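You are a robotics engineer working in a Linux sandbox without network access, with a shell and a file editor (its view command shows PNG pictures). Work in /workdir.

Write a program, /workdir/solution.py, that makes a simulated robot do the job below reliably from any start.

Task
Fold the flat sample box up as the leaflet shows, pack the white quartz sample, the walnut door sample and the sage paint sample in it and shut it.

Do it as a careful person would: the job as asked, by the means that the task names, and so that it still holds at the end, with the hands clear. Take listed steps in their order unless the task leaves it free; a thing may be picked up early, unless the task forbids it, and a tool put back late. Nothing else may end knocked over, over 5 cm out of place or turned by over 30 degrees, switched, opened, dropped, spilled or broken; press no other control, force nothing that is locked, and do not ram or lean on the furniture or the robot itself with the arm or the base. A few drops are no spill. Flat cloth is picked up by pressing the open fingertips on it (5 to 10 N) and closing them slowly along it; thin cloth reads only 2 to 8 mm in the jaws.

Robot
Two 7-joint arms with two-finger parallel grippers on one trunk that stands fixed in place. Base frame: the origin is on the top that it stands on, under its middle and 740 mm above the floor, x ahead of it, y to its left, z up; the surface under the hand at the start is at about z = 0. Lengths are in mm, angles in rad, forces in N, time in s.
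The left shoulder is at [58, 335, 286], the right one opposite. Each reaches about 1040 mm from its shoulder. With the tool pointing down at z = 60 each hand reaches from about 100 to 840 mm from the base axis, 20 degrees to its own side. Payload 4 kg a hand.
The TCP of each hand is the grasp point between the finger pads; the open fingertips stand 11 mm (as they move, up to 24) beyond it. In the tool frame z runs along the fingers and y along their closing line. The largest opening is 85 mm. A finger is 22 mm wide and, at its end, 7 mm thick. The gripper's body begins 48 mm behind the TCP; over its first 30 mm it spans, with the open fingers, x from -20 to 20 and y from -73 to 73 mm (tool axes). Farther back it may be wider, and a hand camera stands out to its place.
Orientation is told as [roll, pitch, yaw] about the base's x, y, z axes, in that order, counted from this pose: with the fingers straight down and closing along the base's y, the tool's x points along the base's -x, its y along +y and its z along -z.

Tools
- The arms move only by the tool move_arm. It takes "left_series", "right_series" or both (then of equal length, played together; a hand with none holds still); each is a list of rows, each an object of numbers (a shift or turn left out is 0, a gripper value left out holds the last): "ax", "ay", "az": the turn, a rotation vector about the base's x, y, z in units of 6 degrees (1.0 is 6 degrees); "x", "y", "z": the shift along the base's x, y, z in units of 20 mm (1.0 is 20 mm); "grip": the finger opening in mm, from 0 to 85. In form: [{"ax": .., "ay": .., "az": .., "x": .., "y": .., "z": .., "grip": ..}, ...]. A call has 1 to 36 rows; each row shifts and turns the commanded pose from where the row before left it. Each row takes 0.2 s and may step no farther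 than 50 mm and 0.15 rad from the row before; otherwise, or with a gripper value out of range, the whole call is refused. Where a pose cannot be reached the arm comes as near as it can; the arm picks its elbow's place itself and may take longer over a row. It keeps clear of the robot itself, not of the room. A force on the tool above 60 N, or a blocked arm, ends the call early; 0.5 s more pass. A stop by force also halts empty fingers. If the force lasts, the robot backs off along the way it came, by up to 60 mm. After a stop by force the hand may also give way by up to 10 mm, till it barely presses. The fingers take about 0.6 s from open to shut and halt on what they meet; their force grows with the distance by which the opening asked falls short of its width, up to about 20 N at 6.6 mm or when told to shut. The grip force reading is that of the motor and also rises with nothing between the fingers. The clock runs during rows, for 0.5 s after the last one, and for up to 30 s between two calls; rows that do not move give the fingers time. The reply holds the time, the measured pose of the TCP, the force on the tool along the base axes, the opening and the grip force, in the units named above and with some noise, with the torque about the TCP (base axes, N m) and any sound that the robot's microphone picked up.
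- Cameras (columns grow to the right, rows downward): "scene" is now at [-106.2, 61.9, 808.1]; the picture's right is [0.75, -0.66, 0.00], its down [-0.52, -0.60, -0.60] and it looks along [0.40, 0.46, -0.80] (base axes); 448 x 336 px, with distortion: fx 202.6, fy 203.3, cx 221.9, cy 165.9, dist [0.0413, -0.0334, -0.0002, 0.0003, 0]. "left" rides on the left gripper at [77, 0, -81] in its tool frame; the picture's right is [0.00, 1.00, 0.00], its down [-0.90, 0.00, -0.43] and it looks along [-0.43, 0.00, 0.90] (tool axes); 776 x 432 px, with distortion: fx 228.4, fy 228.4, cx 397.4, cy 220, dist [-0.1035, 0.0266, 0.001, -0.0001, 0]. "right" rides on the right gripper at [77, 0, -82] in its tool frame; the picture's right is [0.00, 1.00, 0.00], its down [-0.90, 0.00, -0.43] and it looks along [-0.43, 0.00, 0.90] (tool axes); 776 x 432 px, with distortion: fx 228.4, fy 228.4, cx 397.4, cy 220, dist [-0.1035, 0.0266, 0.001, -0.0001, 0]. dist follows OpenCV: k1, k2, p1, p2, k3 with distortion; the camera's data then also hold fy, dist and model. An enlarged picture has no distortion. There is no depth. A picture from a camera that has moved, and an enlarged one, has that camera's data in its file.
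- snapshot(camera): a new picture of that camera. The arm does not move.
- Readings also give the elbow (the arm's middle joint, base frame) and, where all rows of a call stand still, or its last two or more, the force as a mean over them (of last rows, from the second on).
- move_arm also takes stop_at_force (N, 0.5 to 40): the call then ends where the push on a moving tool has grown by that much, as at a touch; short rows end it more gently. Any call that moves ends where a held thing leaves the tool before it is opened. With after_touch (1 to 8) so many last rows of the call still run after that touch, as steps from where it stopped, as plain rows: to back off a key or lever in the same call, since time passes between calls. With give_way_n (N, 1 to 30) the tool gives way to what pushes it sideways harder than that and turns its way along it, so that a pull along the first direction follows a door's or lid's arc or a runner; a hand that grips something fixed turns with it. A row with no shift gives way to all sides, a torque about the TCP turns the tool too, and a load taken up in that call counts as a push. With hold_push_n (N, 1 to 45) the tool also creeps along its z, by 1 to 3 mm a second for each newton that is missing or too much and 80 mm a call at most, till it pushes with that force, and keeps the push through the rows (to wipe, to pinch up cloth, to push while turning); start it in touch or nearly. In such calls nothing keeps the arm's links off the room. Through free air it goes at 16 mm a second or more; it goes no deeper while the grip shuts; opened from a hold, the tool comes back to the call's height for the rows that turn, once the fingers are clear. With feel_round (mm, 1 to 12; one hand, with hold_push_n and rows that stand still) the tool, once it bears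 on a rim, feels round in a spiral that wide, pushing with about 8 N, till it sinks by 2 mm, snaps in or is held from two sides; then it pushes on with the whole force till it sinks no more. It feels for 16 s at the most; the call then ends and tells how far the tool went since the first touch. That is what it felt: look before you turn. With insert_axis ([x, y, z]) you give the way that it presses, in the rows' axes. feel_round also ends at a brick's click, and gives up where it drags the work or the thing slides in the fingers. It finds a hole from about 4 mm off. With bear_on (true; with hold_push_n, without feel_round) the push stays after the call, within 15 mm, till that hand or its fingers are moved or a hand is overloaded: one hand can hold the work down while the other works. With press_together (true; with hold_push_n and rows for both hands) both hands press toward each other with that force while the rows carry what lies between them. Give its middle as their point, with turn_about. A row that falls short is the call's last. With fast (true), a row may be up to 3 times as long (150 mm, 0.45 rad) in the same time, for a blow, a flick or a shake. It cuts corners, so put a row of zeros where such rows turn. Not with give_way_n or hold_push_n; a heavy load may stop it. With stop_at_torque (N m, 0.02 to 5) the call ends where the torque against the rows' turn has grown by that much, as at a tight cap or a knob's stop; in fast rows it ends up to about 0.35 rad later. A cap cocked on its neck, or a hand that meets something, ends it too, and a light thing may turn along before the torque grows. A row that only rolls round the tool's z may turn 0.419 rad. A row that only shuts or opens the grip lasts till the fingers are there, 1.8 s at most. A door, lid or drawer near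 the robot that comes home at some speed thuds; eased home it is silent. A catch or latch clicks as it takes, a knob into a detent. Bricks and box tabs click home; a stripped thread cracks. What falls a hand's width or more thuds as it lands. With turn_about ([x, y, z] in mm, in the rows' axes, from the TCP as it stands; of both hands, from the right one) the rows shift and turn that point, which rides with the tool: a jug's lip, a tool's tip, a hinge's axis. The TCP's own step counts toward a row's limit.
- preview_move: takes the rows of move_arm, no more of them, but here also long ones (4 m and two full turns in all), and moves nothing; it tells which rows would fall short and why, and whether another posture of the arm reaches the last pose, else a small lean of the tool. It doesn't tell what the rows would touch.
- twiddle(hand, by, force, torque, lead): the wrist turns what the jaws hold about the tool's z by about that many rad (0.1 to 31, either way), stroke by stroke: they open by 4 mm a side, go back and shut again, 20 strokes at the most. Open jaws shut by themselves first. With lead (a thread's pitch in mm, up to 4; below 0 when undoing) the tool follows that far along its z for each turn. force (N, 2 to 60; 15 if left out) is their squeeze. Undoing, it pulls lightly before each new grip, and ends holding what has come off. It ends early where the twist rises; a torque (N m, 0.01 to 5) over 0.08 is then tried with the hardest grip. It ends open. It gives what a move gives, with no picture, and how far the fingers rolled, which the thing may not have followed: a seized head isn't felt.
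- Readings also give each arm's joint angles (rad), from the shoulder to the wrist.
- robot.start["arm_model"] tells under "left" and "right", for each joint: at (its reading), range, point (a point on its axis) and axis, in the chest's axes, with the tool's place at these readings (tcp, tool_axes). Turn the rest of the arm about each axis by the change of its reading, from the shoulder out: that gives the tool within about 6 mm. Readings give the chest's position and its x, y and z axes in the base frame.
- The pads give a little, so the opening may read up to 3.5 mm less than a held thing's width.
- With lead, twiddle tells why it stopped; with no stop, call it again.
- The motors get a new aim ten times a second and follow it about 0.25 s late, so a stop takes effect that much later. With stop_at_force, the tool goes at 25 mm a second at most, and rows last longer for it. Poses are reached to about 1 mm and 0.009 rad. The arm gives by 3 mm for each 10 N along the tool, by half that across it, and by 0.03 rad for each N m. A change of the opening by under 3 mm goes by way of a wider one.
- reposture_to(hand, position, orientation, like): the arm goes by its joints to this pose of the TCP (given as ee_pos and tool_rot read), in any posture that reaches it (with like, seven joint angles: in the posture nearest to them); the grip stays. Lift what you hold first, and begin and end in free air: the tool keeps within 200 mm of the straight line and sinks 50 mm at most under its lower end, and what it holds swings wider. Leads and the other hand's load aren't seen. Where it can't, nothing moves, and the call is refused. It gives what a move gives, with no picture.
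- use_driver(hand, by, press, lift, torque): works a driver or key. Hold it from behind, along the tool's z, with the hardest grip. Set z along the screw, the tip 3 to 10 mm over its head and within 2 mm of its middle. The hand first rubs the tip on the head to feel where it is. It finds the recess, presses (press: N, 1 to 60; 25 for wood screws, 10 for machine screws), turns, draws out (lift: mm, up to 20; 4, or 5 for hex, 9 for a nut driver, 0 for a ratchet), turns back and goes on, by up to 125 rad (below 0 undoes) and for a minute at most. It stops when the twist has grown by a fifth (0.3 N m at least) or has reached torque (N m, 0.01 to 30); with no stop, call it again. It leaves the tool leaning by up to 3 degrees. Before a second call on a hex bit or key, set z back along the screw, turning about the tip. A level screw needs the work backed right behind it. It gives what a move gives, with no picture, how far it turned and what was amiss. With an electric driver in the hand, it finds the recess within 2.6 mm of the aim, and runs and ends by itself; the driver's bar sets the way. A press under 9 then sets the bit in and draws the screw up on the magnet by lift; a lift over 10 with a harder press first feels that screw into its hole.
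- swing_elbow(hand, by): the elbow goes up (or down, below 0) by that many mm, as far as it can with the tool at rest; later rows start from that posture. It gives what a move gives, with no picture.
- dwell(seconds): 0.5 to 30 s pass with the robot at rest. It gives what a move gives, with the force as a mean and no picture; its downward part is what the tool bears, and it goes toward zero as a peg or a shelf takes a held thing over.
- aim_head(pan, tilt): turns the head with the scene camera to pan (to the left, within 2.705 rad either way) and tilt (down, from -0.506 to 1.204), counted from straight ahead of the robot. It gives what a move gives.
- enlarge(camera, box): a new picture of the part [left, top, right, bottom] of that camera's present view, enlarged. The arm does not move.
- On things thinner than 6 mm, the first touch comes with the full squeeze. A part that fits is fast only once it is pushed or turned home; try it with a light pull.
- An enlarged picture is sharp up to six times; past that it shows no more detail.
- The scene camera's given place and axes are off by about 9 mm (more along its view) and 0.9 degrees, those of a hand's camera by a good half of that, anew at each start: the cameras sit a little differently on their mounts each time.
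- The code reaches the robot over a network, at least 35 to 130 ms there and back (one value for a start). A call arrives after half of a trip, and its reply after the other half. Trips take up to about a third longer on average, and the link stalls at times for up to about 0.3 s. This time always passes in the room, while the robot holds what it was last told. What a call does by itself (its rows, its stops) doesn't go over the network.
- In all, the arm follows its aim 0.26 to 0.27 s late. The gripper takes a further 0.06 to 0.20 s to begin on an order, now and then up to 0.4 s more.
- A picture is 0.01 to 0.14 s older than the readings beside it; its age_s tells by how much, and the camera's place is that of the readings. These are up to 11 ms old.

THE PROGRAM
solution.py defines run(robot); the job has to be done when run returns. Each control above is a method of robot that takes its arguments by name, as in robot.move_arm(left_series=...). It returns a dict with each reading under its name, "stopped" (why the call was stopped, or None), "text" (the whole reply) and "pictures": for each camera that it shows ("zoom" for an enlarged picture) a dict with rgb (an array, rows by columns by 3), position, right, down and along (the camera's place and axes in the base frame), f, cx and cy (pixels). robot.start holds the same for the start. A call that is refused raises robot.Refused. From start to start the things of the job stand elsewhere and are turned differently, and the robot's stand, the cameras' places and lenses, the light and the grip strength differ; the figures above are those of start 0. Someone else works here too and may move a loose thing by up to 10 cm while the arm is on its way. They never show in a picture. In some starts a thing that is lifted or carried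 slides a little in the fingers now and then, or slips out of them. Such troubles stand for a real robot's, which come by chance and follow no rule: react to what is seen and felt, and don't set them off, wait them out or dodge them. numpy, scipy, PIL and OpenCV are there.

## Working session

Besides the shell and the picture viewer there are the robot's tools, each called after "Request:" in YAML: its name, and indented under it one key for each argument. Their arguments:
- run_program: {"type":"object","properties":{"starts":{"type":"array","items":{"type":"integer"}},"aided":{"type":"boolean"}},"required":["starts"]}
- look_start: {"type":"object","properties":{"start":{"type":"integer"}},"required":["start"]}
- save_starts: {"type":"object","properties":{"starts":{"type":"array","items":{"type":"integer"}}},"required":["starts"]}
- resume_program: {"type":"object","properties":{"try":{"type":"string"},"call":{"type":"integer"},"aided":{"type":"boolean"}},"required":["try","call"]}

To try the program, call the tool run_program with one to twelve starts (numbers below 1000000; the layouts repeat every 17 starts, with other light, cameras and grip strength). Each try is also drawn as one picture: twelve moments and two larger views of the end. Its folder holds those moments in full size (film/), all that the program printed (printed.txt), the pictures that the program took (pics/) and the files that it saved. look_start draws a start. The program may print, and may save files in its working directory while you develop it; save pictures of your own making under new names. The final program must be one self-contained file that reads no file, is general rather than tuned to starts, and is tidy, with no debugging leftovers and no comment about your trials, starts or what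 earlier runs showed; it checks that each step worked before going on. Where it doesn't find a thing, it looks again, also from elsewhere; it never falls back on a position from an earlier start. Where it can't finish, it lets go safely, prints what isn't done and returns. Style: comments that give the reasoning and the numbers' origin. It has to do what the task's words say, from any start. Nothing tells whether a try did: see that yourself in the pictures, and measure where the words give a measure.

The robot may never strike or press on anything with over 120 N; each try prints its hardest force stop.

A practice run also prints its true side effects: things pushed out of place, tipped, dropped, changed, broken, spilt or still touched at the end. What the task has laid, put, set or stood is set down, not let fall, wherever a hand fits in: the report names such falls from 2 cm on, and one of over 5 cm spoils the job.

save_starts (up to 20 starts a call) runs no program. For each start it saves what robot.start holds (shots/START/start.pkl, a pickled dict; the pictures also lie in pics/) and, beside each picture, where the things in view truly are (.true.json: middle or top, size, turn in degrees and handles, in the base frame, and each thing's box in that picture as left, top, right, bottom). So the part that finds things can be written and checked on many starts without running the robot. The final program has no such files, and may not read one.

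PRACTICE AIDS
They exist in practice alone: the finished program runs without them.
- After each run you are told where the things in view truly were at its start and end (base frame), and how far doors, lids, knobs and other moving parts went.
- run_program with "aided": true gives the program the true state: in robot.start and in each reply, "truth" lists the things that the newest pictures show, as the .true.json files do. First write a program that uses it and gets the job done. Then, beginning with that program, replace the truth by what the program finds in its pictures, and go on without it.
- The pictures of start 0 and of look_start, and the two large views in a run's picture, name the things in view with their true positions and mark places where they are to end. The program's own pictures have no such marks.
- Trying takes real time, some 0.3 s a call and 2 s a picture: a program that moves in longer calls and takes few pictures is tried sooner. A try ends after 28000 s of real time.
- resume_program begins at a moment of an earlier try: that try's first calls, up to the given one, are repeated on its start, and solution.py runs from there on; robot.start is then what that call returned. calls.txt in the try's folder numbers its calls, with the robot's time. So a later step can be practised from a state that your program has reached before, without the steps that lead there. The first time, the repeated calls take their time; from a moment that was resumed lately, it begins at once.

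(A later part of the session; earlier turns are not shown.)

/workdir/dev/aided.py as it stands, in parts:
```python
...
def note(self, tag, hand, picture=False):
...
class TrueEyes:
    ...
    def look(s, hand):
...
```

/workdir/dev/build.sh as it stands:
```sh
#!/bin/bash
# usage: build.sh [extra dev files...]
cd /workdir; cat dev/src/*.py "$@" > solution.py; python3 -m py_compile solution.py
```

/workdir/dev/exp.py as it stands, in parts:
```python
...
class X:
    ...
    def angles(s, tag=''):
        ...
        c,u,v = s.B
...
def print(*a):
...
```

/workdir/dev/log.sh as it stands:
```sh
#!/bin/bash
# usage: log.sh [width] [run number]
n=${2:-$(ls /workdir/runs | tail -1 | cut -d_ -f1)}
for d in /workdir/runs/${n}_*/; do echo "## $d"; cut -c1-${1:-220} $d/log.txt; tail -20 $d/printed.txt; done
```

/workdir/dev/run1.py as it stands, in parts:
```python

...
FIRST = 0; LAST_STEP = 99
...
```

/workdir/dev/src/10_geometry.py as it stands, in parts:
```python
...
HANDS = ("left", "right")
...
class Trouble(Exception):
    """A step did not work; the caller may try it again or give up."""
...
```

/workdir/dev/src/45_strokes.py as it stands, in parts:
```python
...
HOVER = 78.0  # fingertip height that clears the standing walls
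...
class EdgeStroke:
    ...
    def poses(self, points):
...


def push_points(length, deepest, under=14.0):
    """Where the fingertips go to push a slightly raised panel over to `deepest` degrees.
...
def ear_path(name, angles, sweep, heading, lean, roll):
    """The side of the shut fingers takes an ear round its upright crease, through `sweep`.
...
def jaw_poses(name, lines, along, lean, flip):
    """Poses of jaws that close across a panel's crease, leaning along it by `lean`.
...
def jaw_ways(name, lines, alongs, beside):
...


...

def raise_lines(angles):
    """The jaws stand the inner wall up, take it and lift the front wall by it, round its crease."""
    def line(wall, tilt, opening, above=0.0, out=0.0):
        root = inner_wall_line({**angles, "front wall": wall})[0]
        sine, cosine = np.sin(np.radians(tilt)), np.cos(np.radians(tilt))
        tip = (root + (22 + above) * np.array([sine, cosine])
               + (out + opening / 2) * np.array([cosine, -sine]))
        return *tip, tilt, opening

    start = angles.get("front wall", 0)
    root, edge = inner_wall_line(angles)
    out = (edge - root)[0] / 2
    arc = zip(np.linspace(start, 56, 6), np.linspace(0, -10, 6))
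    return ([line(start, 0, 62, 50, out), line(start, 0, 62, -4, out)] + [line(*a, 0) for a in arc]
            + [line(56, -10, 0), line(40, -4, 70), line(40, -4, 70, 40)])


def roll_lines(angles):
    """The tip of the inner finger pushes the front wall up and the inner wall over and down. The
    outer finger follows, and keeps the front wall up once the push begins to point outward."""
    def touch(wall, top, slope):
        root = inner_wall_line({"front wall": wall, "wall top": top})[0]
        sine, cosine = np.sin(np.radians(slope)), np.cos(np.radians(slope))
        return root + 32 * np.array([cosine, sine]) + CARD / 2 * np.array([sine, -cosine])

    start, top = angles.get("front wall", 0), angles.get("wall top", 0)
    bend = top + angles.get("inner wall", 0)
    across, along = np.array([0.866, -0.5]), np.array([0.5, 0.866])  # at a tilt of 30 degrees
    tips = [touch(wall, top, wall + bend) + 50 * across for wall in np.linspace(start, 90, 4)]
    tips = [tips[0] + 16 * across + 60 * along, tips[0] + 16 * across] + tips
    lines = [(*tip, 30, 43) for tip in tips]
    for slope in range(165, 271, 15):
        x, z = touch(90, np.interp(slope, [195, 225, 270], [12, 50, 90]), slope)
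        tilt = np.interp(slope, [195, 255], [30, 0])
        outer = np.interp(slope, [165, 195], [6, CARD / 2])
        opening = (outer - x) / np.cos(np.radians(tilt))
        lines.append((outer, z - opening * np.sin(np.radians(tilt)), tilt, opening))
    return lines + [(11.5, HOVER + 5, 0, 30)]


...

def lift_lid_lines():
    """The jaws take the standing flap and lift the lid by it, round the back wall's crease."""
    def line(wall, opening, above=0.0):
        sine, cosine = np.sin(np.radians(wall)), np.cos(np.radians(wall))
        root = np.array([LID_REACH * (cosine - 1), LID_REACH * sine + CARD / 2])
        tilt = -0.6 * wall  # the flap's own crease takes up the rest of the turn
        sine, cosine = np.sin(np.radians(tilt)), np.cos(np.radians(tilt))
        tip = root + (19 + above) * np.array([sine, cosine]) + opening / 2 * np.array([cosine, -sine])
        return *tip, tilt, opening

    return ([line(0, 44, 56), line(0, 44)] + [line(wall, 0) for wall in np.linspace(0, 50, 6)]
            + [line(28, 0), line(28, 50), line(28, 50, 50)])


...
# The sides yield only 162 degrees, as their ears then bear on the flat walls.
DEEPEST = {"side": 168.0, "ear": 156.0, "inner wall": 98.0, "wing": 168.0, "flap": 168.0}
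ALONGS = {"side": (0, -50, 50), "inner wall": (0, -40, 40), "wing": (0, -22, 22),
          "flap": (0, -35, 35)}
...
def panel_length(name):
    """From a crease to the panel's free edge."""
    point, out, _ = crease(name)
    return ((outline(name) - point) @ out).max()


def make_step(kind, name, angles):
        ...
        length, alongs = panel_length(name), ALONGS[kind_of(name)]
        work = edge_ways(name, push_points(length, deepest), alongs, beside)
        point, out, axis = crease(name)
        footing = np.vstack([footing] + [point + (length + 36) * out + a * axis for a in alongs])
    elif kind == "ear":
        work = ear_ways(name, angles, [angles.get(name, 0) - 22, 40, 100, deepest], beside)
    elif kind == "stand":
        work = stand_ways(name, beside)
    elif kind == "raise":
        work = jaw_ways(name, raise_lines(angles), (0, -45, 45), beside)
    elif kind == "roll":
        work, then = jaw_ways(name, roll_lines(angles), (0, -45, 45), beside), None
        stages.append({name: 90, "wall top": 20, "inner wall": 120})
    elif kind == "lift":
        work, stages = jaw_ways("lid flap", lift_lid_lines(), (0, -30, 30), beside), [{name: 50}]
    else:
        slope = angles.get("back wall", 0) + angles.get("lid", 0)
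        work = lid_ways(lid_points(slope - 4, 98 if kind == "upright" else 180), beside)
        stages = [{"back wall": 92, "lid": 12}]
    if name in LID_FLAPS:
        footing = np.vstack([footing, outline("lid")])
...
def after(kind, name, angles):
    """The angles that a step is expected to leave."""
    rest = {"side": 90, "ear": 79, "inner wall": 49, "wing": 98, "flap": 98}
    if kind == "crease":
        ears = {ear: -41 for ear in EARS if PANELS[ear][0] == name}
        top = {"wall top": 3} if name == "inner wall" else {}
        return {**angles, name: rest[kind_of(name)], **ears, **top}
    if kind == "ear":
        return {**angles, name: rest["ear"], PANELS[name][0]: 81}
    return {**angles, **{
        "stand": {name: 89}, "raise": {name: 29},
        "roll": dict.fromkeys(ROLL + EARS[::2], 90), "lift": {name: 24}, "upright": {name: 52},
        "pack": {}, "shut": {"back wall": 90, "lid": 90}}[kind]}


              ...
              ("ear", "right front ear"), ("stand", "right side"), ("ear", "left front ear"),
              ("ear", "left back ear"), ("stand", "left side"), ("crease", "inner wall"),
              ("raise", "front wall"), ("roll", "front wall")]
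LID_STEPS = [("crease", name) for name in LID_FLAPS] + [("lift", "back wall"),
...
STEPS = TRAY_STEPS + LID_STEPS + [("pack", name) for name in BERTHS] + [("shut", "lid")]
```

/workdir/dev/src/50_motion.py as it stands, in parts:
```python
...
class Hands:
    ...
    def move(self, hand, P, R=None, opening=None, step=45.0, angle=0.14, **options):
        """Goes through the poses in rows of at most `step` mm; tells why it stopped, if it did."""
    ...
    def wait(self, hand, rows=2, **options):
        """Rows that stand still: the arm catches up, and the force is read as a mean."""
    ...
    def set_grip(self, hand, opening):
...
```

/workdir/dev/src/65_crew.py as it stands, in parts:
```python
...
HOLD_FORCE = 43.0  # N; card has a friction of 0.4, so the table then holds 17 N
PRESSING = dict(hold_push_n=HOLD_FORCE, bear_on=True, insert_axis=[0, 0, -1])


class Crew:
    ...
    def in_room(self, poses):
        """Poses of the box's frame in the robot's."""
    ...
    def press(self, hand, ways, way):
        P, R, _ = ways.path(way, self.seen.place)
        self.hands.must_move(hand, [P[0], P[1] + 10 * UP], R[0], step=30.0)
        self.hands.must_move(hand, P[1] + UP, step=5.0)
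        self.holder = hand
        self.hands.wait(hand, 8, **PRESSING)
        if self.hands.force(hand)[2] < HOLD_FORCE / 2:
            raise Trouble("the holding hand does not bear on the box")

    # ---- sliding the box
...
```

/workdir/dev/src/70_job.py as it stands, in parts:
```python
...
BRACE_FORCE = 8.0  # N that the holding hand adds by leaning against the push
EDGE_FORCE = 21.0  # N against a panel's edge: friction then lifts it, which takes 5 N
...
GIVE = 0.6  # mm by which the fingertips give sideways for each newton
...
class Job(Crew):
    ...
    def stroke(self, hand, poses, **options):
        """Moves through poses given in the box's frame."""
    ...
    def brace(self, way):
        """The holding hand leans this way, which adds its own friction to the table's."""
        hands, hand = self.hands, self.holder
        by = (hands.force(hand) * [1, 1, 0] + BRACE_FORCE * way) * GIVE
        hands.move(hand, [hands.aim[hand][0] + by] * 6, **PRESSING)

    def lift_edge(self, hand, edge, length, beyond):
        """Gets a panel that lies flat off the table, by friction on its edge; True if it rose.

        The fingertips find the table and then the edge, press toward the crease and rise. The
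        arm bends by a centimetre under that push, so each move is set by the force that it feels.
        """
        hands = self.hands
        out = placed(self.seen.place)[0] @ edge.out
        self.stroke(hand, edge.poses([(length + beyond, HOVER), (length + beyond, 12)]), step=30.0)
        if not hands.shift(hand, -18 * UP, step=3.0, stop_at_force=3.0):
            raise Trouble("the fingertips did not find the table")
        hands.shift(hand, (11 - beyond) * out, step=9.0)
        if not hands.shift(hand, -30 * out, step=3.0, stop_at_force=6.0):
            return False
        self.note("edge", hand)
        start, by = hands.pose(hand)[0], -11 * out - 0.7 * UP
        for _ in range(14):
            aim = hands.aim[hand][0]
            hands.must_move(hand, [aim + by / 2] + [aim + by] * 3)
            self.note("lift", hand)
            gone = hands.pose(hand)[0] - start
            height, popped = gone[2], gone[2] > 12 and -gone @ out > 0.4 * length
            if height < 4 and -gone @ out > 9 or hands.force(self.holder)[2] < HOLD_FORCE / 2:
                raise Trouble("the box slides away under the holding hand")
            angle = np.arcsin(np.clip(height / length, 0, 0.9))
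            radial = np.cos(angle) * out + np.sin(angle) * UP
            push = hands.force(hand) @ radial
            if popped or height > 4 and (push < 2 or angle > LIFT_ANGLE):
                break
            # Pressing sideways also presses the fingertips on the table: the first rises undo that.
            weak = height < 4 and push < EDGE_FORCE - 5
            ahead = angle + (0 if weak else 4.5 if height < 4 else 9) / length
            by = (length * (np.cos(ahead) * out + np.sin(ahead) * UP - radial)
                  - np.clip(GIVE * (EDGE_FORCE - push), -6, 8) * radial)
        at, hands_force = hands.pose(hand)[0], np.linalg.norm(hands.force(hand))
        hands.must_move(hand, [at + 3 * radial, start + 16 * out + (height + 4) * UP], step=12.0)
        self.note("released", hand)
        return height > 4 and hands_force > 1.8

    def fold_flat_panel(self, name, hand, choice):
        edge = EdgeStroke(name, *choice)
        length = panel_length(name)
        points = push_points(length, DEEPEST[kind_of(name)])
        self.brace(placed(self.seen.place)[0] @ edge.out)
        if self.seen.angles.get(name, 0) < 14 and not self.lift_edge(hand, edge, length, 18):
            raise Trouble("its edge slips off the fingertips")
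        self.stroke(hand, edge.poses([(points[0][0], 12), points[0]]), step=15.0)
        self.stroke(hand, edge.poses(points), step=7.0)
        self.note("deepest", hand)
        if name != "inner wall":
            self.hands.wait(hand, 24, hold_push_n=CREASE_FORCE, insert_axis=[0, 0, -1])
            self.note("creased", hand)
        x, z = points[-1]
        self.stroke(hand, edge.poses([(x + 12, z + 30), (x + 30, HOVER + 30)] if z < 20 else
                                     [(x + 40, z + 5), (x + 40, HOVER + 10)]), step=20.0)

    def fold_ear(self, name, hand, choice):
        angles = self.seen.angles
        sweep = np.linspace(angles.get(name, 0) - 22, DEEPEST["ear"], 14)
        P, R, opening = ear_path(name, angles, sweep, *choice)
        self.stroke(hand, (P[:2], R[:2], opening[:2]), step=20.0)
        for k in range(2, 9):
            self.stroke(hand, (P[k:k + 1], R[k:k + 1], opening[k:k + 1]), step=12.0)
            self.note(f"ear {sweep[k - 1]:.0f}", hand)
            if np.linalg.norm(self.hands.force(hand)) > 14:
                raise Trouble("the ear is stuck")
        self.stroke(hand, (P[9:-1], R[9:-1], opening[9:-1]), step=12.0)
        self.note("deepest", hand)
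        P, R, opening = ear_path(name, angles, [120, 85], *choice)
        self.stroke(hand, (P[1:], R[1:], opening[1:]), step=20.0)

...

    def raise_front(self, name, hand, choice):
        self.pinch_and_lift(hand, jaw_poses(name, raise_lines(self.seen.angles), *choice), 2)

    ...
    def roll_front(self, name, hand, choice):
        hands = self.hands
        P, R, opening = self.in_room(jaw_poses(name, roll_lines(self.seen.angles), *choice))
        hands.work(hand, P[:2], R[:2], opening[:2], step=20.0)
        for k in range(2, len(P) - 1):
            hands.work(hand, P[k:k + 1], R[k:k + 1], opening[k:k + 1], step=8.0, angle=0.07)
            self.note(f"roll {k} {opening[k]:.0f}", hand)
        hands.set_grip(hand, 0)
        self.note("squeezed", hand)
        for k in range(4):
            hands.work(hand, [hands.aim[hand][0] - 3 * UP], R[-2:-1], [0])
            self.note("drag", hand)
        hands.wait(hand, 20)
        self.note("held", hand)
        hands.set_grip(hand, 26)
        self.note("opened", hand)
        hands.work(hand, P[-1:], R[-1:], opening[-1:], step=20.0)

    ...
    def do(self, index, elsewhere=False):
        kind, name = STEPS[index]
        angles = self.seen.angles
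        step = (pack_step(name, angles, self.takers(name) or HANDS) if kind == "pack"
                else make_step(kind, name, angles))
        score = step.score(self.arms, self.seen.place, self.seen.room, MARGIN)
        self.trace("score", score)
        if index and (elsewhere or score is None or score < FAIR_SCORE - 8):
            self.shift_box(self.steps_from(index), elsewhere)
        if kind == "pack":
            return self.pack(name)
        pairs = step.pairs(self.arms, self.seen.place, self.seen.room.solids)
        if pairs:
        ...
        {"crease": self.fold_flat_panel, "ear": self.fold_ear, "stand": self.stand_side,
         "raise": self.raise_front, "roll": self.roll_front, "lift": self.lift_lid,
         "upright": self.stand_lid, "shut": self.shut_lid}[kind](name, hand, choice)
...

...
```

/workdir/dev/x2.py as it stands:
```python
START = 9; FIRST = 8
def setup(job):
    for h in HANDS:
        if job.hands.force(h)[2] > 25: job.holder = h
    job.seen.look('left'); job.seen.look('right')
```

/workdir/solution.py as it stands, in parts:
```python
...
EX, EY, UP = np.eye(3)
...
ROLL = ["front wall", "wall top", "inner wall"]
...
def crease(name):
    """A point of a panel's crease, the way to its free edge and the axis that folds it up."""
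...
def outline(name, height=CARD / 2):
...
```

```bash
cd /workdir && python3 - <<'E'
p='dev/src/45_strokes.py'; s=open(p).read()
a=s.index('def raise_lines'); b=s.index('def roll_lines')
s=s[:a]+s[b:]
s=s.replace('np.interp(slope, [195, 225, 270], [12, 50, 90])','np.interp(slope, [100, 200, 270], [10, 100, 92])')
s=s.replace('''    tips = [tips[0] + 16 * across + 60 * along, tips[0] + 16 * across] + tips
    lines = [(*tip, 30, 43) for tip in tips]
''','''    tips += [touch(90, slope - 100, slope) + 48 * across for slope in (120, 143)]
    tips = [tips[0] + 22 * across + 50 * along, tips[0] + 22 * across] + tips
    lines = [(*tip, 30, 43) for tip in tips]
''')
s=s.replace('"inner wall": 98.0, "wing"','"front wall": 84.0, "wing"').replace('"inner wall": (0, -40, 40)','"front wall": (0, -40, 40)')
s=s.replace('''    point, out, _ = crease(name)
    return ((outline(name) - point) @ out).max()''','''    point, out, _ = crease(name)
    return ((outline("inner wall" if name in ROLL else name) - point) @ out).max()''')
s=s.replace('''    elif kind == "raise":
        work = jaw_ways(name, raise_lines(angles), (0, -45, 45), beside)
''','')
s=s.replace('"inner wall": 49, "wing": 98','"front wall": 42, "wing": 98').replace('''        top = {"wall top": 3} if name == "inner wall" else {}
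''','').replace('**ears, **top}','**ears}').replace('"raise": {name: 29},','')
s=s.replace('''("crease", "inner wall"),
              ("raise", "front wall"), ("roll"''','''("crease", "front wall"),
              ("roll"''')
s=s.replace('''stages.append({name: 90, "wall top": 20, "inner wall": 120})''','''stages.append({name: 90, "wall top": 80})''')
open(p,'w').write(s)
p='dev/src/70_job.py'; s=open(p).read()
s=s.replace('def lift_edge(self, hand, edge, length, beyond):','def lift_edge(self, hand, edge, length, beyond, force):')
s=s.replace('-11 * out - 0.7 * UP','-force * (0.53 * out + 0.033 * UP)').replace('push < EDGE_FORCE - 5','push < 0.75 * force').replace('GIVE * (EDGE_FORCE - push)','GIVE * (force - push)')
s=s.replace('self.lift_edge(hand, edge, length, 18)','self.lift_edge(hand, edge, length, 18, 7.0 if name in ROLL else EDGE_FORCE)')
s=s.replace('if name != "inner wall":','if name not in ROLL:')
s=s.replace('''edge.poses([(x + 12, z + 30), (x + 30, HOVER + 30)] if z < 20 else
                                     [(x + 40, z + 5), (x + 40, HOVER + 10)])''','''edge.poses([(x + 12, z + 30), (x + 30, HOVER + 30)] if z < 20 else
                                     [(length, z - 15), (length + 10, HOVER + 10)])''')
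a=s.index('    def raise_front'); b=s.index('    def lift_lid')
s=s[:a]+s[b:]
s=s.replace('"raise": self.raise_front, ','')
s=s.replace('''        for k in range(4):
            hands.work(hand, [hands.aim[hand][0] - 3 * UP], R[-2:-1], [0])
            self.note("drag", hand)
''','')
open(p,'w').write(s)
E
dev/build.sh dev/truthroom.py dev/aided.py dev/run1.py dev/x2.py; python3 -c "
import solution as s, numpy as np
print(np.array(s.roll_lines({'front wall':42,'wall top':1,'inner wall':1})));print(s.push_points(104.5,84)); print(s.STEPS)"
```

```text
[[154.4  68.8  30.   43. ]
 [129.4  25.5  30.   43. ]
 [110.3  36.5  30.   43. ]
 [ 91.2  52.6  30.   43. ]
 [ 68.3  62.9  30.   43. ]
 [ 43.6  66.4  30.   43. ]
 [ 24.6  63.5  30.   43. ]
 [ 12.3  54.1  30.   43. ]
 [  6.   40.2  30.   49.4]
 [  3.8  30.7  30.   48.9]
 [  1.5  22.4  30.   45.6]
 [  1.5  21.8  22.5  39.6]
 [  1.5  21.8  15.   33. ]
 [  1.5  21.8   7.5  25.7]
 [  1.5  21.7   0.   17.9]
 [  1.5  20.5   0.    9.7]
 [ 11.5  83.    0.   30. ]]
[(118.5, 2.0), (100.5, 2.0), (np.float64(85.42395379062071), np.float64(47.71003337300102)), (np.float64(76.21299669107755), np.float64(59.01279001245723)), (np.float64(65.51864030194137), np.float64(68.92363153891395)), (np.float64(53.54903810567667), np.float64(77.24965469547384)), (np.float64(40.53716479381298), np.float64(83.82880291210542)), (np.float64(25.923424110364383), np.float64(88.63282691215478)), (np.float64(11.595504102503792), np.float64(91.31369371139581))]
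[('crease', 'right side'), ('crease', 'left side'), ('ear', 'right back ear'), ('ear', 'right front ear'), ('stand', 'right side'), ('ear', 'left front ear'), ('ear', 'left back ear'), ('stand', 'left side'), ('crease', 'front wall'), ('roll', 'front wall'), ('crease', 'lid flap'), ('crease', 'left lid wing'), ('crease', 'right lid wing'), ('lift', 'back wall'), ('upright', 'back wall'), ('pack', 'white quartz sample'), ('pack', 'walnut door sample'), ('pack', 'sage paint sample'), ('shut', 'lid')]
```

Request:
resume_program:
  try: "038_start9"
  call: 184
  aided: true

```text
start 9: the program ran to its end; ended at 442 s after 54 calls; force stops 0; side effects: sample box is still touched; picture: runs/042_start9/film.png
truly, at the start (base frame, mm): flat sample box middle [312.0, 362.0, 2.0], turned 108.0 degrees; white quartz sample middle [632.0, 616.0, 10.0], turned -45.0 degrees; flat sample box inside top [310.0, 361.0, 3.0], turned 108.0 degrees; walnut door sample middle [423.0, 663.0, 10.0], turned 16.0 degrees; sage paint sample middle [600.0, 354.0, 10.0], turned -135.0 degrees; sample box leaflet middle [364.0, 30.0, 133.0], turned -142.0 degrees; flat sample box right front ear middle [392.0, 511.0, 2.0], turned to -0.0 degrees (shut 90.0, open 0.0); flat sample box wall top middle [456.0, 408.0, 2.0], turned to -0.0 degrees (shut 90.0, open 0.0); flat sample box front wall middle [428.0, 399.0, 2.0], turned to -0.0 degrees (shut 90.0, open 0.0); flat sample box inner wall middle [483.0, 417.0, 2.0], turned to 0.0 degrees (shut 90.0, open 0.0); flat sample box right side middle [276.0, 473.0, 2.0], turned to 0.0 degrees (shut 90.0, open 0.0); flat sample box left front ear middle [465.0, 288.0, 2.0], turned to -0.0 degrees (shut 90.0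, open 0.0); flat sample box left side middle [348.0, 250.0, 2.0], turned to 0.0 degrees (shut 90.0, open 0.0); flat sample box left back ear middle [233.0, 213.0, 2.0], turned to 0.0 degrees (shut 90.0, open 0.0); flat sample box right back ear middle [160.0, 435.0, 2.0], turned to 0.0 degrees (shut 90.0, open 0.0); flat sample box back wall middle [196.0, 324.0, 2.0], turned to -0.0 degrees (shut 90.0, open 0.0)
truly, at the end (base frame, mm): flat sample box middle [323.0, 351.0, 1.0], turned 118.0 degrees; white quartz sample middle [632.0, 616.0, 10.0], turned -45.0 degrees; flat sample box inside top [322.0, 350.0, 3.0], turned 118.0 degrees; sage paint sample middle [720.0, 480.0, 10.0], turned -135.0 degrees; flat sample box inner wall middle [417.0, 400.0, 59.0], turned to 70.2 degrees (shut 90.0, open 0.0); flat sample box left back ear middle [267.0, 249.0, 28.0], turned to 81.4 degrees (shut 90.0, open 0.0); flat sample box left side middle [366.0, 269.0, 27.0], turned to 87.9 degrees (shut 90.0, open 0.0); flat sample box wall top middle [437.0, 411.0, 45.0], turned to 32.3 degrees (shut 90.0, open 0.0); flat sample box front wall middle [423.0, 403.0, 22.0], turned to 51.6 degrees (shut 90.0, open 0.0); flat sample box back wall middle [215.0, 294.0, 2.0], turned to 0.6 degrees (shut 90.0, open 0.0); flat sample box left front ear middle [437.0, 339.0, 28.0], turned to 85.6 degrees (shut 90.0, open 0.0); flat sample box right front ear middle [378.0, 451.0, 28.0], turned to 85.6 degrees (shut 90.0, open 0.0); flat sample box right back ear middle [204.0, 361.0, 28.0], turned to 74.3 degrees (shut 90.0, open 0.0); flat sample box right side middle [280.0, 433.0, 27.0], turned to 87.9 degrees (shut 90.0, open 0.0); flat sample box lid middle [112.0, 240.0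, 2.0], turned to -0.6 degrees (shut 90.0, open 0.0); flat sample box left lid wing middle [158.0, 143.0, 2.0], turned to 0.2 degrees (shut 90.0, open 0.0)
truly, parts that move: flat sample box right front ear turns from 90 (shut) to 0 (open) degrees: -0 at the start, -0 to 99.2 on the way, 85.6 at the end; flat sample box wall top turns from 90 (shut) to 0 (open) degrees: -0 at the start, -0 to 59 on the way, 32.3 at the end; flat sample box front wall turns from 90 (shut) to 0 (open) degrees: -0 at the start, -0 to 91.3 on the way, 51.6 at the end; flat sample box inner wall turns from 90 (shut) to 0 (open) degrees: 0 at the start, -0.5 to 122.6 on the way, 70.2 at the end; flat sample box right side turns from 90 (shut) to 0 (open) degrees: 0 at the start, 0 to 91.8 on the way, 87.9 at the end; flat sample box left front ear turns from 90 (shut) to 0 (open) degrees: -0 at the start, -0 to 98.6 on the way, 85.6 at the end; flat sample box left side turns from 90 (shut) to 0 (open) degrees: 0 at the start, 0 to 92 on the way, 87.9 at the end; flat sample box left back ear turns from 90 (shut) to 0 (open) degrees: 0 at the start, 0 to 81.5 on the way, 81.4 at the end
```

```bash
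cd /workdir; dev/log.sh 230
```

```text
## /workdir/runs/042_start9/
== 8 crease front wall
   score 68.0
   way left (0, 0, 1)
  368 edge l tip=215,0,0 e=0,0,0 F=1,0,2 w=0 oF=-6,-2,44  lbe=82 lfe=78 ls=92 rbe=74 rfe=80 rs=92 box=[322. 350.  28.]t0
  369 lift l tip=215,0,0 e=3,0,0 F=5,0,2 w=0 oF=-7,-2,43  
  370 lift l tip=215,0,0 e=5,0,0 F=8,0,0 w=0 oF=-8,-2,44  
  372 lift l tip=215,0,4 e=4,0,0 F=7,0,0 w=0 oF=-7,-2,43  fw=2 iw=0 wt=0
  373 lift l tip=214,0,12 e=4,0,-1 F=8,1,0 w=0 oF=-6,-3,44  fw=4 iw=2 ls=91 rs=91 wt=3
  375 lift l tip=212,0,22 e=3,0,0 F=5,1,1 w=0 oF=-7,-2,43  fw=7 iw=5 wt=5
  376 lift l tip=210,0,31 e=4,0,1 F=6,1,1 w=0 oF=-7,-2,43  fw=10 iw=7 ls=90 wt=8
  378 lift l tip=206,0,39 e=4,0,0 F=6,1,2 w=0 oF=-6,-3,44  fw=12 iw=10 rs=90 wt=11
  379 lift l tip=202,0,47 e=4,0,1 F=6,1,1 w=0 oF=-6,-2,44  fw=14 iw=12 lfe=79 wt=14
  381 lift l tip=197,0,55 e=3,0,1 F=6,1,1 w=0 oF=-6,-2,43  fw=17 iw=14 ls=89 rs=89 wt=16
  382 lift l tip=190,0,62 e=3,0,1 F=5,1,2 w=0 oF=-7,-2,42  fw=19 wt=23
  384 lift l tip=183,0,68 e=2,0,0 F=4,1,1 w=0 oF=-5,-2,44  fw=20 ls=88 wt=30
  385 lift l tip=174,0,73 e=1,0,0 F=3,1,1 w=0 oF=-6,-3,43  fw=22 wt=37
  387 lift l tip=166,0,77 e=1,0,0 F=2,0,1 w=0 oF=-6,-3,43  fw=25 lfe=80 rfe=81 rs=88 wt=42
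  398 deepest l tip=120,0,92 e=1,0,0 F=2,0,1 w=0 oF=-6,-2,42  fw=64 iw=8 lfe=85 ls=84 rfe=86 rs=85 wt=35
  400 done l tip=223,-1,88 e=1,0,0 F=0,0,0 w=0 oF=-6,-2,42  fw=28 iw=1 lfe=78 rfe=80 wt=18
== 9 roll front wall
   score 66.0
   way left (0, 0, -1)
  409 roll 2 43 l tip=194,-1,39 e=0,-1,1 F=0,0,-1 w=43 oF=-6,-2,43  fw=33 wt=19 box=[323. 350.  28.]t0
  410 roll 3 43 l tip=171,0,61 e=0,0,0 F=0,0,-1 w=42 oF=-5,-1,43  fw=49 iw=2 lfe=81 ls=83 rfe=82 rs=84 wt=22
  412 roll 4 43 l tip=142,0,74 e=0,0,0 F=2,0,0 w=42 oF=-5,-1,43  fw=64 iw=4 lfe=84 rfe=85 wt=27
  413 roll 5 43 l tip=111,0,75 e=1,0,0 F=1,0,0 w=42 oF=-4,-2,43  fw=82 iw=6 lfe=88 rfe=88 wt=29
  414 roll 6 43 l tip=102,0,75 e=0,0,0 F=2,0,0 w=42 oF=-6,-2,43  fw=87 lfe=89 rfe=89
  415 roll 7 43 l tip=91,0,66 e=1,0,1 F=2,1,2 w=42 oF=-6,-2,43  fw=91 iw=10 lfe=94 rfe=94 wt=39
  416 roll 8 49 l tip=82,0,54 e=1,0,2 F=2,1,4 w=50 oF=-5,-2,43  iw=11 lfe=99 rfe=99 wt=58 box=[323. 351.  28.]t0
  417 roll 9 49 l tip=81,0,46 e=2,0,3 F=2,1,5 w=51 oF=-5,-2,42  iw=26 ls=84
  419 roll 10 46 l tip=80,-1,37 e=2,-1,3 F=2,1,6 w=46 oF=-5,-1,43  iw=53 lfe=97 rfe=97 wt=51
  421 roll 11 40 l tip=80,-1,31 e=1,-1,2 F=0,1,6 w=40 oF=-5,-2,42  iw=70 lfe=94 ls=85 rfe=94 rs=85 wt=52
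  422 roll 12 33 l tip=82,-1,27 e=0,-1,1 F=0,0,4 w=34 oF=-4,-2,42  fw=90 iw=82 lbe=81 lfe=92 ls=86 rfe=92 rs=86
  424 roll 13 26 l tip=86,0,24 e=0,0,0 F=1,0,1 w=26 oF=-6,-2,42  fw=88 iw=99 lfe=89 rfe=89 wt=50
  426 roll 14 18 l tip=89,0,22 e=0,0,0 F=-1,3,2 w=18 oF=-5,-1,42  fw=89 iw=111 lfe=90 ls=87 lid=-1 rfe=90 rs=87 wt=52
  426 roll 15 10 l tip=93,0,21 e=0,0,1 F=1,1,2 w=10 oF=-4,-2,42  fw=91 iw=123 ls=88 rs=88 wt=56
  428 squeezed l tip=94,0,21 e=0,0,0 F=-1,0,2 w=9 oF=-4,-2,42  fw=90 iw=121 wt=58
  433 held l tip=94,0,21 e=0,0,0 F=0,0,2 w=9 oF=-4,-2,42  iw=120 wt=59
  434 opened l tip=93,0,21 e=0,0,0 F=-2,-1,2 w=26 oF=-4,-1,42  fw=89 iw=112 wt=51
  436 done l tip=94,-1,82 e=1,0,-1 F=0,-1,0 w=30 oF=-4,-1,42  bw=1 fw=52 iw=70 lfe=86 rfe=86 wt=32
```

```bash
cd /workdir && python3 - <<'E'
p='dev/src/70_job.py'; s=open(p).read()
a=s.index('        for k in range(2, 9):'); b=s.index('        P, R, opening = ear_path(name, angles, [120, 85]')
s=s[:a]+'''        self.stroke(hand, (P[2:-1], R[2:-1], opening[2:-1]), step=12.0, stop_at_force=14.0)
        self.hands.wait(hand, 24)
        self.note("deepest", hand)
'''+s[b:]
s=s.replace("ear_path(name, angles, [120, 85], *choice)","ear_path(name, angles, [120, 90], *choice)")
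open(p,'w').write(s)
p='dev/src/45_strokes.py'; s=open(p).read()
s=s.replace('"ear": 79,','"ear": 90,')
open(p,'w').write(s)
E
sed -i 's/FIRST = 8/FIRST = 3/' dev/x2.py; dev/build.sh dev/truthroom.py dev/aided.py dev/run1.py dev/x2.py
```

```text
(no output)
```

Request:
resume_program:
  try: "038_start9"
  call: 184
  aided: true

```text
start 9: the program ran to its end; ended at 555 s after 105 calls; force stops 0; side effects: none; picture: runs/043_start9/film.png
truly, at the start (base frame, mm): flat sample box middle [312.0, 362.0, 2.0], turned 108.0 degrees; white quartz sample middle [632.0, 616.0, 10.0], turned -45.0 degrees; flat sample box inside top [310.0, 361.0, 3.0], turned 108.0 degrees; walnut door sample middle [423.0, 663.0, 10.0], turned 16.0 degrees; sage paint sample middle [600.0, 354.0, 10.0], turned -135.0 degrees; sample box leaflet middle [364.0, 30.0, 133.0], turned -142.0 degrees; flat sample box right front ear middle [392.0, 511.0, 2.0], turned to -0.0 degrees (shut 90.0, open 0.0); flat sample box wall top middle [456.0, 408.0, 2.0], turned to -0.0 degrees (shut 90.0, open 0.0); flat sample box front wall middle [428.0, 399.0, 2.0], turned to -0.0 degrees (shut 90.0, open 0.0); flat sample box inner wall middle [483.0, 417.0, 2.0], turned to 0.0 degrees (shut 90.0, open 0.0); flat sample box right side middle [276.0, 473.0, 2.0], turned to 0.0 degrees (shut 90.0, open 0.0); flat sample box left front ear middle [465.0, 288.0, 2.0], turned to -0.0 degrees (shut 90.0, open 0.0); flat sample box left side middle [348.0, 250.0, 2.0], turned to 0.0 degrees (shut 90.0, open 0.0); flat sample box left back ear middle [233.0, 213.0, 2.0], turned to 0.0 degrees (shut 90.0, open 0.0); flat sample box right back ear middle [160.0, 435.0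, 2.0], turned to 0.0 degrees (shut 90.0, open 0.0); flat sample box back wall middle [196.0, 324.0, 2.0], turned to -0.0 degrees (shut 90.0, open 0.0)
truly, at the end (base frame, mm): flat sample box middle [271.0, 338.0, 2.0], turned 117.0 degrees; white quartz sample middle [632.0, 616.0, 10.0], turned -45.0 degrees; flat sample box inside top [269.0, 337.0, 3.0], turned 117.0 degrees; walnut door sample middle [423.0, 663.0, 10.0], turned 16.0 degrees; sage paint sample middle [720.0, 480.0, 10.0], turned -135.0 degrees; flat sample box right side middle [230.0, 419.0, 27.0], turned to 91.9 degrees (shut 90.0, open 0.0); flat sample box inner wall middle [431.0, 419.0, 2.0], turned to -0.0 degrees (shut 90.0, open 0.0); flat sample box right back ear middle [152.0, 349.0, 26.0], turned to 74.1 degrees (shut 90.0, open 0.0); flat sample box wall top middle [405.0, 407.0, 2.0], turned to 0.0 degrees (shut 90.0, open 0.0); flat sample box front wall middle [380.0, 393.0, 2.0], turned to 0.3 degrees (shut 90.0, open 0.0); flat sample box left back ear middle [217.0, 241.0, 26.0], turned to 93.7 degrees (shut 90.0, open 0.0); flat sample box back wall middle [161.0, 283.0, 2.0], turned to 0.0 degrees (shut 90.0, open 0.0); flat sample box right front ear middle [327.0, 436.0, 26.0], turned to 88.2 degrees (shut 90.0, open 0.0); flat sample box left side middle [311.0, 257.0, 27.0], turned to 91.9 degrees (shut 90.0, open 0.0); flat sample box left front ear middle [382.0, 326.0, 26.0], turned to 89.0 degrees (shut 90.0, open 0.0); flat sample box lid middle [57.0, 230.0, 2.0], turned to -0.0 degrees (shut 90.0, open 0.0)
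truly, parts that move: flat sample box right front ear turns from 90 (shut) to 0 (open) degrees: -0 at the start, -0 to 153.1 on the way, 88.2 at the end; flat sample box wall top turns from 90 (shut) to 0 (open) degrees: -0 at the start, -0 to -0 on the way, 0 at the end; flat sample box front wall turns from 90 (shut) to 0 (open) degrees: -0 at the start, -0 to 0.5 on the way, 0.3 at the end; flat sample box inner wall turns from 90 (shut) to 0 (open) degrees: 0 at the start, 0 to 0 on the way, -0 at the end; flat sample box right side turns from 90 (shut) to 0 (open) degrees: 0 at the start, 0 to 92 on the way, 91.9 at the end; flat sample box left front ear turns from 90 (shut) to 0 (open) degrees: -0 at the start, -0 to 153.2 on the way, 89 at the end; flat sample box left side turns from 90 (shut) to 0 (open) degrees: 0 at the start, 0 to 92 on the way, 91.9 at the end; flat sample box left back ear turns from 90 (shut) to 0 (open) degrees: 0 at the start, 0 to 159.7 on the way, 93.7 at the end
```

```bash
cd /workdir; dev/log.sh 200
```

```text
## /workdir/runs/043_start9/
== 3 ear right front ear
   score 72.0
   way left (270, 0, 0)
  373 deepest l tip=65,62,26 e=1,0,1 F=1,0,0 w=0 oF=-7,-6,40  lbe=82 lfe=78 ls=92 rbe=74 rfe=153 rs=87 box=[323. 351.  28.]t0
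  375 done l tip=101,53,79 e=1,1,1 F=-1,-1,1 w=0 oF=-9,-8,42  rfe=89 rs=86
== 4 stand right side
   score 74.0
   way left ('right side', 55, 0, -1)
  389 pushed l tip=56,103,30 e=1,5,0 F=2,13,1 w=0 oF=-6,-7,40  rs=92 box=[324. 351.  27.]t0
  390 done l tip=54,117,78 e=0,0,0 F=0,0,0 w=0 oF=-6,-6,41  
== 5 ear left front ear
   score 68.0
   way left (0, 14, 180)
  408 deepest l tip=64,-63,28 e=0,1,0 F=1,1,1 w=0 oF=-5,-5,40  lfe=152 ls=84 box=[324. 352.  27.]t0
  409 done l tip=104,-52,78 e=-1,1,0 F=-1,0,1 w=0 oF=-6,-6,42  lfe=89 ls=83
== 6 ear left back ear
   score 66.0
   way right (210, 14, 180)
  454 deepest r tip=-63,-70,27 e=-1,0,0 F=0,1,1 w=0 oF=-6,3,44  lbe=159 ls=80 rfe=88 box=[324. 348.  27.]t0
  456 done r tip=-109,-57,77 e=-1,-1,0 F=-1,1,0 w=0 oF=-6,3,44  lbe=94
== 7 stand left side
   score 67.0
   way left ('left side', -55, -12, -1)
  483 pushed l tip=57,-101,32 e=2,-3,0 F=2,-7,-1 w=0 oF=-8,-6,39  ls=92 box=[326. 356.  28.]t0
  484 done l tip=52,-119,79 e=1,1,0 F=0,0,0 w=0 oF=-7,-8,41  box=[326. 357.  28.]t0
== 8 crease front wall
   score 63.0
   way left (0, 0, 1)
TROUBLE its edge slips off the fingertips
  500 trouble l tip=193,-1,0 e=-1,0,0 F=0,0,0 w=0 oF=-1,0,0  wt=0 box=[307. 347.  27.]t0
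  500 trouble r tip=-48,46,6 e=0,0,0 F=-1,0,0 w=0 oF=0,0,0  
== 8 crease front wall
   score 63.0
   way left (0, -24, 1)
TROUBLE its edge slips off the fingertips
  524 trouble l tip=193,0,2 e=0,-1,0 F=1,0,1 w=0 oF=0,0,0  box=[289. 343.  27.]t0
  524 trouble r tip=-50,46,6 e=0,0,0 F=0,0,0 w=0 oF=1,0,1  
== 8 crease front wall
   score 63.0
   way left (0, -24, 1)
TROUBLE its edge slips off the fingertips
  545 trouble l tip=192,0,2 e=0,0,0 F=0,0,0 w=0 oF=0,0,0  lid=0 box=[271. 338.  27.]t0
  545 trouble r tip=-50,45,6 e=0,0,0 F=0,0,0 w=0 oF=0,0,0  
```

```bash
cd /workdir && python3 - <<'E'
p='dev/src/65_crew.py'; s=open(p).read()
s=s.replace('''PRESSING = dict(hold_push_n=HOLD_FORCE, bear_on=True, insert_axis=[0, 0, -1])
''','')
s=s.replace('''        self.hands.wait(hand, 8, **PRESSING)
        if self.hands.force(hand)[2] < HOLD_FORCE / 2:
            raise Trouble("the holding hand does not bear on the box")
''','''        self.bear_down(np.zeros(3))

    def bear_down(self, by):
        """The holding hand shifts a little and presses; less hard if the arm cannot bear it."""
        hands, hand = self.hands, self.holder
        for force in (HOLD_FORCE, HOLD_FORCE - 5, HOLD_FORCE - 10):
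            why = hands.move(hand, [hands.aim[hand][0] + by] * 8, hold_push_n=force, bear_on=True,
                             insert_axis=[0, 0, -1])
            self.note(f"bear {force}", hand)
            if not why and hands.force(hand)[2] > force - 10:
                return
        raise Trouble("the holding hand does not bear on the box")
''')
open(p,'w').write(s)
p='dev/src/70_job.py'; s=open(p).read()
s=s.replace('''        hands, hand = self.hands, self.holder
        by = (hands.force(hand) * [1, 1, 0] + BRACE_FORCE * way) * GIVE
        hands.move(hand, [hands.aim[hand][0] + by] * 6, **PRESSING)
''','''        self.bear_down((self.hands.force(self.holder) * [1, 1, 0] + BRACE_FORCE * way) * GIVE)
''')
open(p,'w').write(s)
E
cat >> dev/x2.py <<'E'
del STEPS[6]
E
dev/build.sh dev/truthroom.py dev/aided.py dev/run1.py dev/x2.py
```

```text
(no output)
```

Request:
resume_program:
  try: "038_start9"
  call: 184
  aided: true

```text
start 9: the program ran to its end; ended at 510 s after 82 calls; force stops 0; side effects: sample box is still touched; picture: runs/044_start9/film.png
truly, at the start (base frame, mm): flat sample box middle [312.0, 362.0, 2.0], turned 108.0 degrees; white quartz sample middle [632.0, 616.0, 10.0], turned -45.0 degrees; flat sample box inside top [310.0, 361.0, 3.0], turned 108.0 degrees; walnut door sample middle [423.0, 663.0, 10.0], turned 16.0 degrees; sage paint sample middle [600.0, 354.0, 10.0], turned -135.0 degrees; sample box leaflet middle [364.0, 30.0, 133.0], turned -142.0 degrees; flat sample box right front ear middle [392.0, 511.0, 2.0], turned to -0.0 degrees (shut 90.0, open 0.0); flat sample box wall top middle [456.0, 408.0, 2.0], turned to -0.0 degrees (shut 90.0, open 0.0); flat sample box front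 wall middle [428.0, 399.0, 2.0], turned to -0.0 degrees (shut 90.0, open 0.0); flat sample box inner wall middle [483.0, 417.0, 2.0], turned to 0.0 degrees (shut 90.0, open 0.0); flat sample box right side middle [276.0, 473.0, 2.0], turned to 0.0 degrees (shut 90.0, open 0.0); flat sample box left front ear middle [465.0, 288.0, 2.0], turned to -0.0 degrees (shut 90.0, open 0.0); flat sample box left side middle [348.0, 250.0, 2.0], turned to 0.0 degrees (shut 90.0, open 0.0); flat sample box left back ear middle [233.0, 213.0, 2.0], turned to 0.0 degrees (shut 90.0, open 0.0); flat sample box right back ear middle [160.0, 435.0, 2.0], turned to 0.0 degrees (shut 90.0, open 0.0); flat sample box back wall middle [196.0, 324.0, 2.0], turned to -0.0 degrees (shut 90.0, open 0.0)
truly, at the end (base frame, mm): flat sample box middle [325.0, 354.0, 1.0], turned 117.0 degrees; white quartz sample middle [632.0, 616.0, 10.0], turned -45.0 degrees; flat sample box inside top [324.0, 354.0, 3.0], turned 117.0 degrees; walnut door sample middle [423.0, 663.0, 10.0], turned 16.0 degrees; sage paint sample middle [720.0, 480.0, 10.0], turned -135.0 degrees; flat sample box left back ear middle [268.0, 254.0, 26.0], turned to 81.4 degrees (shut 90.0, open 0.0); flat sample box inner wall middle [420.0, 403.0, 62.0], turned to 40.2 degrees (shut 90.0, open 0.0); flat sample box left side middle [367.0, 274.0, 27.0], turned to 91.4 degrees (shut 90.0, open 0.0); flat sample box right front ear middle [380.0, 452.0, 26.0], turned to 88.4 degrees (shut 90.0, open 0.0); flat sample box wall top middle [439.0, 413.0, 45.0], turned to 53.4 degrees (shut 90.0, open 0.0); flat sample box back wall middle [217.0, 298.0, 2.0], turned to 0.6 degrees (shut 90.0, open 0.0); flat sample box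 front wall middle [425.0, 406.0, 22.0], turned to 51.0 degrees (shut 90.0, open 0.0); flat sample box right back ear middle [206.0, 364.0, 26.0], turned to 74.2 degrees (shut 90.0, open 0.0); flat sample box right side middle [283.0, 435.0, 27.0], turned to 91.4 degrees (shut 90.0, open 0.0); flat sample box left front ear middle [437.0, 343.0, 26.0], turned to 89.4 degrees (shut 90.0, open 0.0); flat sample box lid middle [113.0, 244.0, 2.0], turned to -0.7 degrees (shut 90.0, open 0.0)
truly, parts that move: flat sample box right front ear turns from 90 (shut) to 0 (open) degrees: -0 at the start, -0 to 152.5 on the way, 88.4 at the end; flat sample box wall top turns from 90 (shut) to 0 (open) degrees: -0 at the start, -0 to 97.2 on the way, 53.4 at the end; flat sample box front wall turns from 90 (shut) to 0 (open) degrees: -0 at the start, -0 to 90.5 on the way, 51 at the end; flat sample box inner wall turns from 90 (shut) to 0 (open) degrees: 0 at the start, 0 to 71.7 on the way, 40.2 at the end; flat sample box right side turns from 90 (shut) to 0 (open) degrees: 0 at the start, 0 to 92 on the way, 91.4 at the end; flat sample box left front ear turns from 90 (shut) to 0 (open) degrees: -0 at the start, -0 to 153.9 on the way, 89.4 at the end; flat sample box left side turns from 90 (shut) to 0 (open) degrees: 0 at the start, 0 to 92 on the way, 91.4 at the end; flat sample box left back ear turns from 90 (shut) to 0 (open) degrees: 0 at the start, 0 to 81.5 on the way, 81.4 at the end
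```

```bash
cd /workdir; dev/log.sh 200 | grep -v " lift l\| lift r"
```

```text
## /workdir/runs/044_start9/
== 3 ear right front ear
   score 72.0
   way left (270, 0, 0)
  375 deepest l tip=65,62,26 e=0,0,1 F=1,0,0 w=0 oF=-7,-7,40  lbe=82 lfe=78 ls=92 rbe=74 rfe=152 rs=87 box=[323. 351.  28.]t0
  376 done l tip=101,53,79 e=0,1,1 F=0,0,0 w=0 oF=-9,-7,42  rfe=88 rs=86
== 4 stand right side
   score 74.0
   way left ('right side', 55, 0, -1)
  390 pushed l tip=56,103,30 e=1,5,0 F=3,11,-1 w=0 oF=-6,-6,41  rs=92 box=[324. 351.  27.]t0
  392 done l tip=54,116,78 e=0,0,0 F=-1,0,0 w=0 oF=-5,-6,41  
== 5 ear left front ear
   score 68.0
   way left (0, 14, 180)
  409 deepest l tip=64,-64,27 e=0,0,0 F=2,0,-1 w=0 oF=-5,-5,40  lfe=153 ls=84 box=[324. 352.  27.]t0
  411 done l tip=106,-53,78 e=0,-1,0 F=0,-1,0 w=0 oF=-6,-5,42  lfe=90 ls=83
== 6 stand left side
   score 67.0
   way left ('left side', -55, -24, -1)
  419 pushed l tip=55,-102,33 e=0,-4,0 F=0,-9,-1 w=0 oF=-4,-5,41  ls=92 box=[324. 353.  27.]t0
  421 done l tip=55,-118,81 e=0,0,0 F=0,0,0 w=0 oF=-4,-5,41  
== 7 crease front wall
   score 68.0
   way left (0, 0, 1)
  429 bear 43.0 r tip=-47,-43,2 e=0,0,0 F=-6,-1,43 w=0 oF=0,0,0  lbe=81
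  436 edge l tip=215,0,0 e=0,0,0 F=2,-1,2 w=0 oF=-6,-1,43  
  464 deepest l tip=118,0,92 e=-1,0,1 F=2,-1,1 w=0 oF=-6,-1,42  fw=77 iw=6 rfe=89 wt=11
  466 done l tip=221,-2,89 e=0,-1,1 F=0,-1,0 w=0 oF=-5,-1,43  fw=35 iw=1 rfe=88 wt=5
== 8 roll front wall
   score 65.0
   way left (-45, 0, 1)
  476 roll 2 43 l tip=191,45,42 e=-2,0,1 F=1,0,-1 w=42 oF=-6,0,42  fw=43 box=[325. 354.  27.]t0
  478 roll 3 43 l tip=171,45,61 e=-1,0,0 F=1,-2,-1 w=42 oF=-5,-1,42  fw=57 iw=2 rfe=89 wt=6
  479 roll 4 43 l tip=146,45,73 e=-1,0,0 F=1,-1,0 w=42 oF=-3,-1,43  fw=71 iw=3 wt=8
  481 roll 5 43 l tip=118,45,77 e=-1,0,0 F=1,0,-1 w=42 oF=-4,0,42  fw=87 iw=4 rfe=90
  482 roll 6 43 l tip=103,45,75 e=0,0,0 F=2,0,2 w=43 oF=-5,-2,42  fw=90 iw=10 wt=16
  483 roll 7 43 l tip=91,45,66 e=1,0,2 F=3,1,3 w=43 oF=-4,-1,44  iw=13 wt=34
  484 roll 8 49 l tip=81,45,54 e=0,0,1 F=3,3,4 w=50 oF=-5,-1,42  wt=59
  486 roll 9 49 l tip=79,45,45 e=0,0,2 F=3,1,6 w=50 oF=-4,0,42  iw=19 wt=68
  487 roll 10 46 l tip=77,44,35 e=-1,-1,1 F=2,1,5 w=46 oF=-5,-1,42  iw=34 wt=71
  489 roll 11 40 l tip=78,44,31 e=-1,-1,1 F=-1,-1,2 w=40 oF=-4,0,43  iw=41 wt=77
  490 roll 12 33 l tip=81,45,26 e=-1,0,0 F=0,0,2 w=34 oF=-4,0,43  fw=88 iw=40 wt=93
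  492 roll 13 26 l tip=86,45,23 e=0,0,0 F=2,0,1 w=25 oF=-4,-1,42  fw=89 iw=54 lid=-1 wt=96
  493 roll 14 18 l tip=88,45,23 e=-1,-1,1 F=0,-1,2 w=20 oF=-4,-1,42  iw=62 wt=97
  494 roll 15 10 l tip=89,45,23 e=-4,0,2 F=-5,-2,9 w=20 oF=-4,-1,42  bw=1 iw=67 wt=94
  495 squeezed l tip=89,45,23 e=-4,0,2 F=-4,-1,8 w=20 oF=-5,0,43  iw=68 wt=93
  500 held l tip=89,45,23 e=-4,0,2 F=-3,-1,10 w=19 oF=-4,-1,41  iw=72 wt=90
  502 opened l tip=87,45,23 e=-5,0,2 F=-3,0,1 w=27 oF=-4,0,43  fw=88 iw=66 wt=86
  504 done l tip=92,44,83 e=-1,-1,0 F=0,0,1 w=30 oF=-3,-1,42  fw=51 iw=40 lfe=89 ls=91 rfe=88 rs=91 wt=53
```

```bash
cd /workdir && awk '$2>485 && $2<496' runs/044_start9/calls.txt; cat > dev/x3.py <<'E'
START = 9; FIRST = 9; LAST_STEP = 14
def setup(job):
    for h in HANDS:
        if job.hands.force(h)[2] > 25: job.holder = h
    job.seen.look('right'); job.seen.look('left'); h = job.hands
    job.note('begin', 'left')
    P, R, o = job.in_room(jaw_poses('front wall', [(1.5,15,10,30),(1.5,7,0,27),(1.5,7,0,18),(1.5,7,0,10),(11.5,83,0,30)], -45, 0, 1))
    for k in range(4):
        h.work('left', P[k:k+1], R[k:k+1], o[k:k+1], step=6.0); job.note(f'r{k}', 'left')
    h.set_grip('left', 0); job.note('squeeze', 'left'); h.wait('left', 15); job.note('held', 'left')
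    h.set_grip('left', 26); job.note('open', 'left')
    h.work('left', P[-1:], R[-1:], o[-1:], step=20.0); job.seen.look('left'); job.note('up', 'left')
    if job.seen.angles['front wall'] < 80: globals()['FIRST'] = 99
    else: globals()['FIRST'] = 10
E
dev/build.sh dev/truthroom.py dev/aided.py dev/run1.py dev/x3.py
```

```text
252 485.5 s move_arm
253 487.1 s move_arm
254 488.7 s move_arm
255 490.3 s move_arm
256 491.9 s move_arm
257 492.9 s move_arm
258 494.3 s move_arm
259 495.2 s move_arm
```

```bash
cd /workdir && sed -i 's/LAST_STEP = 14/LAST_STEP = 99/' dev/x3.py && dev/build.sh dev/truthroom.py dev/aided.py dev/run1.py dev/x3.py
```

```text
(no output)
```

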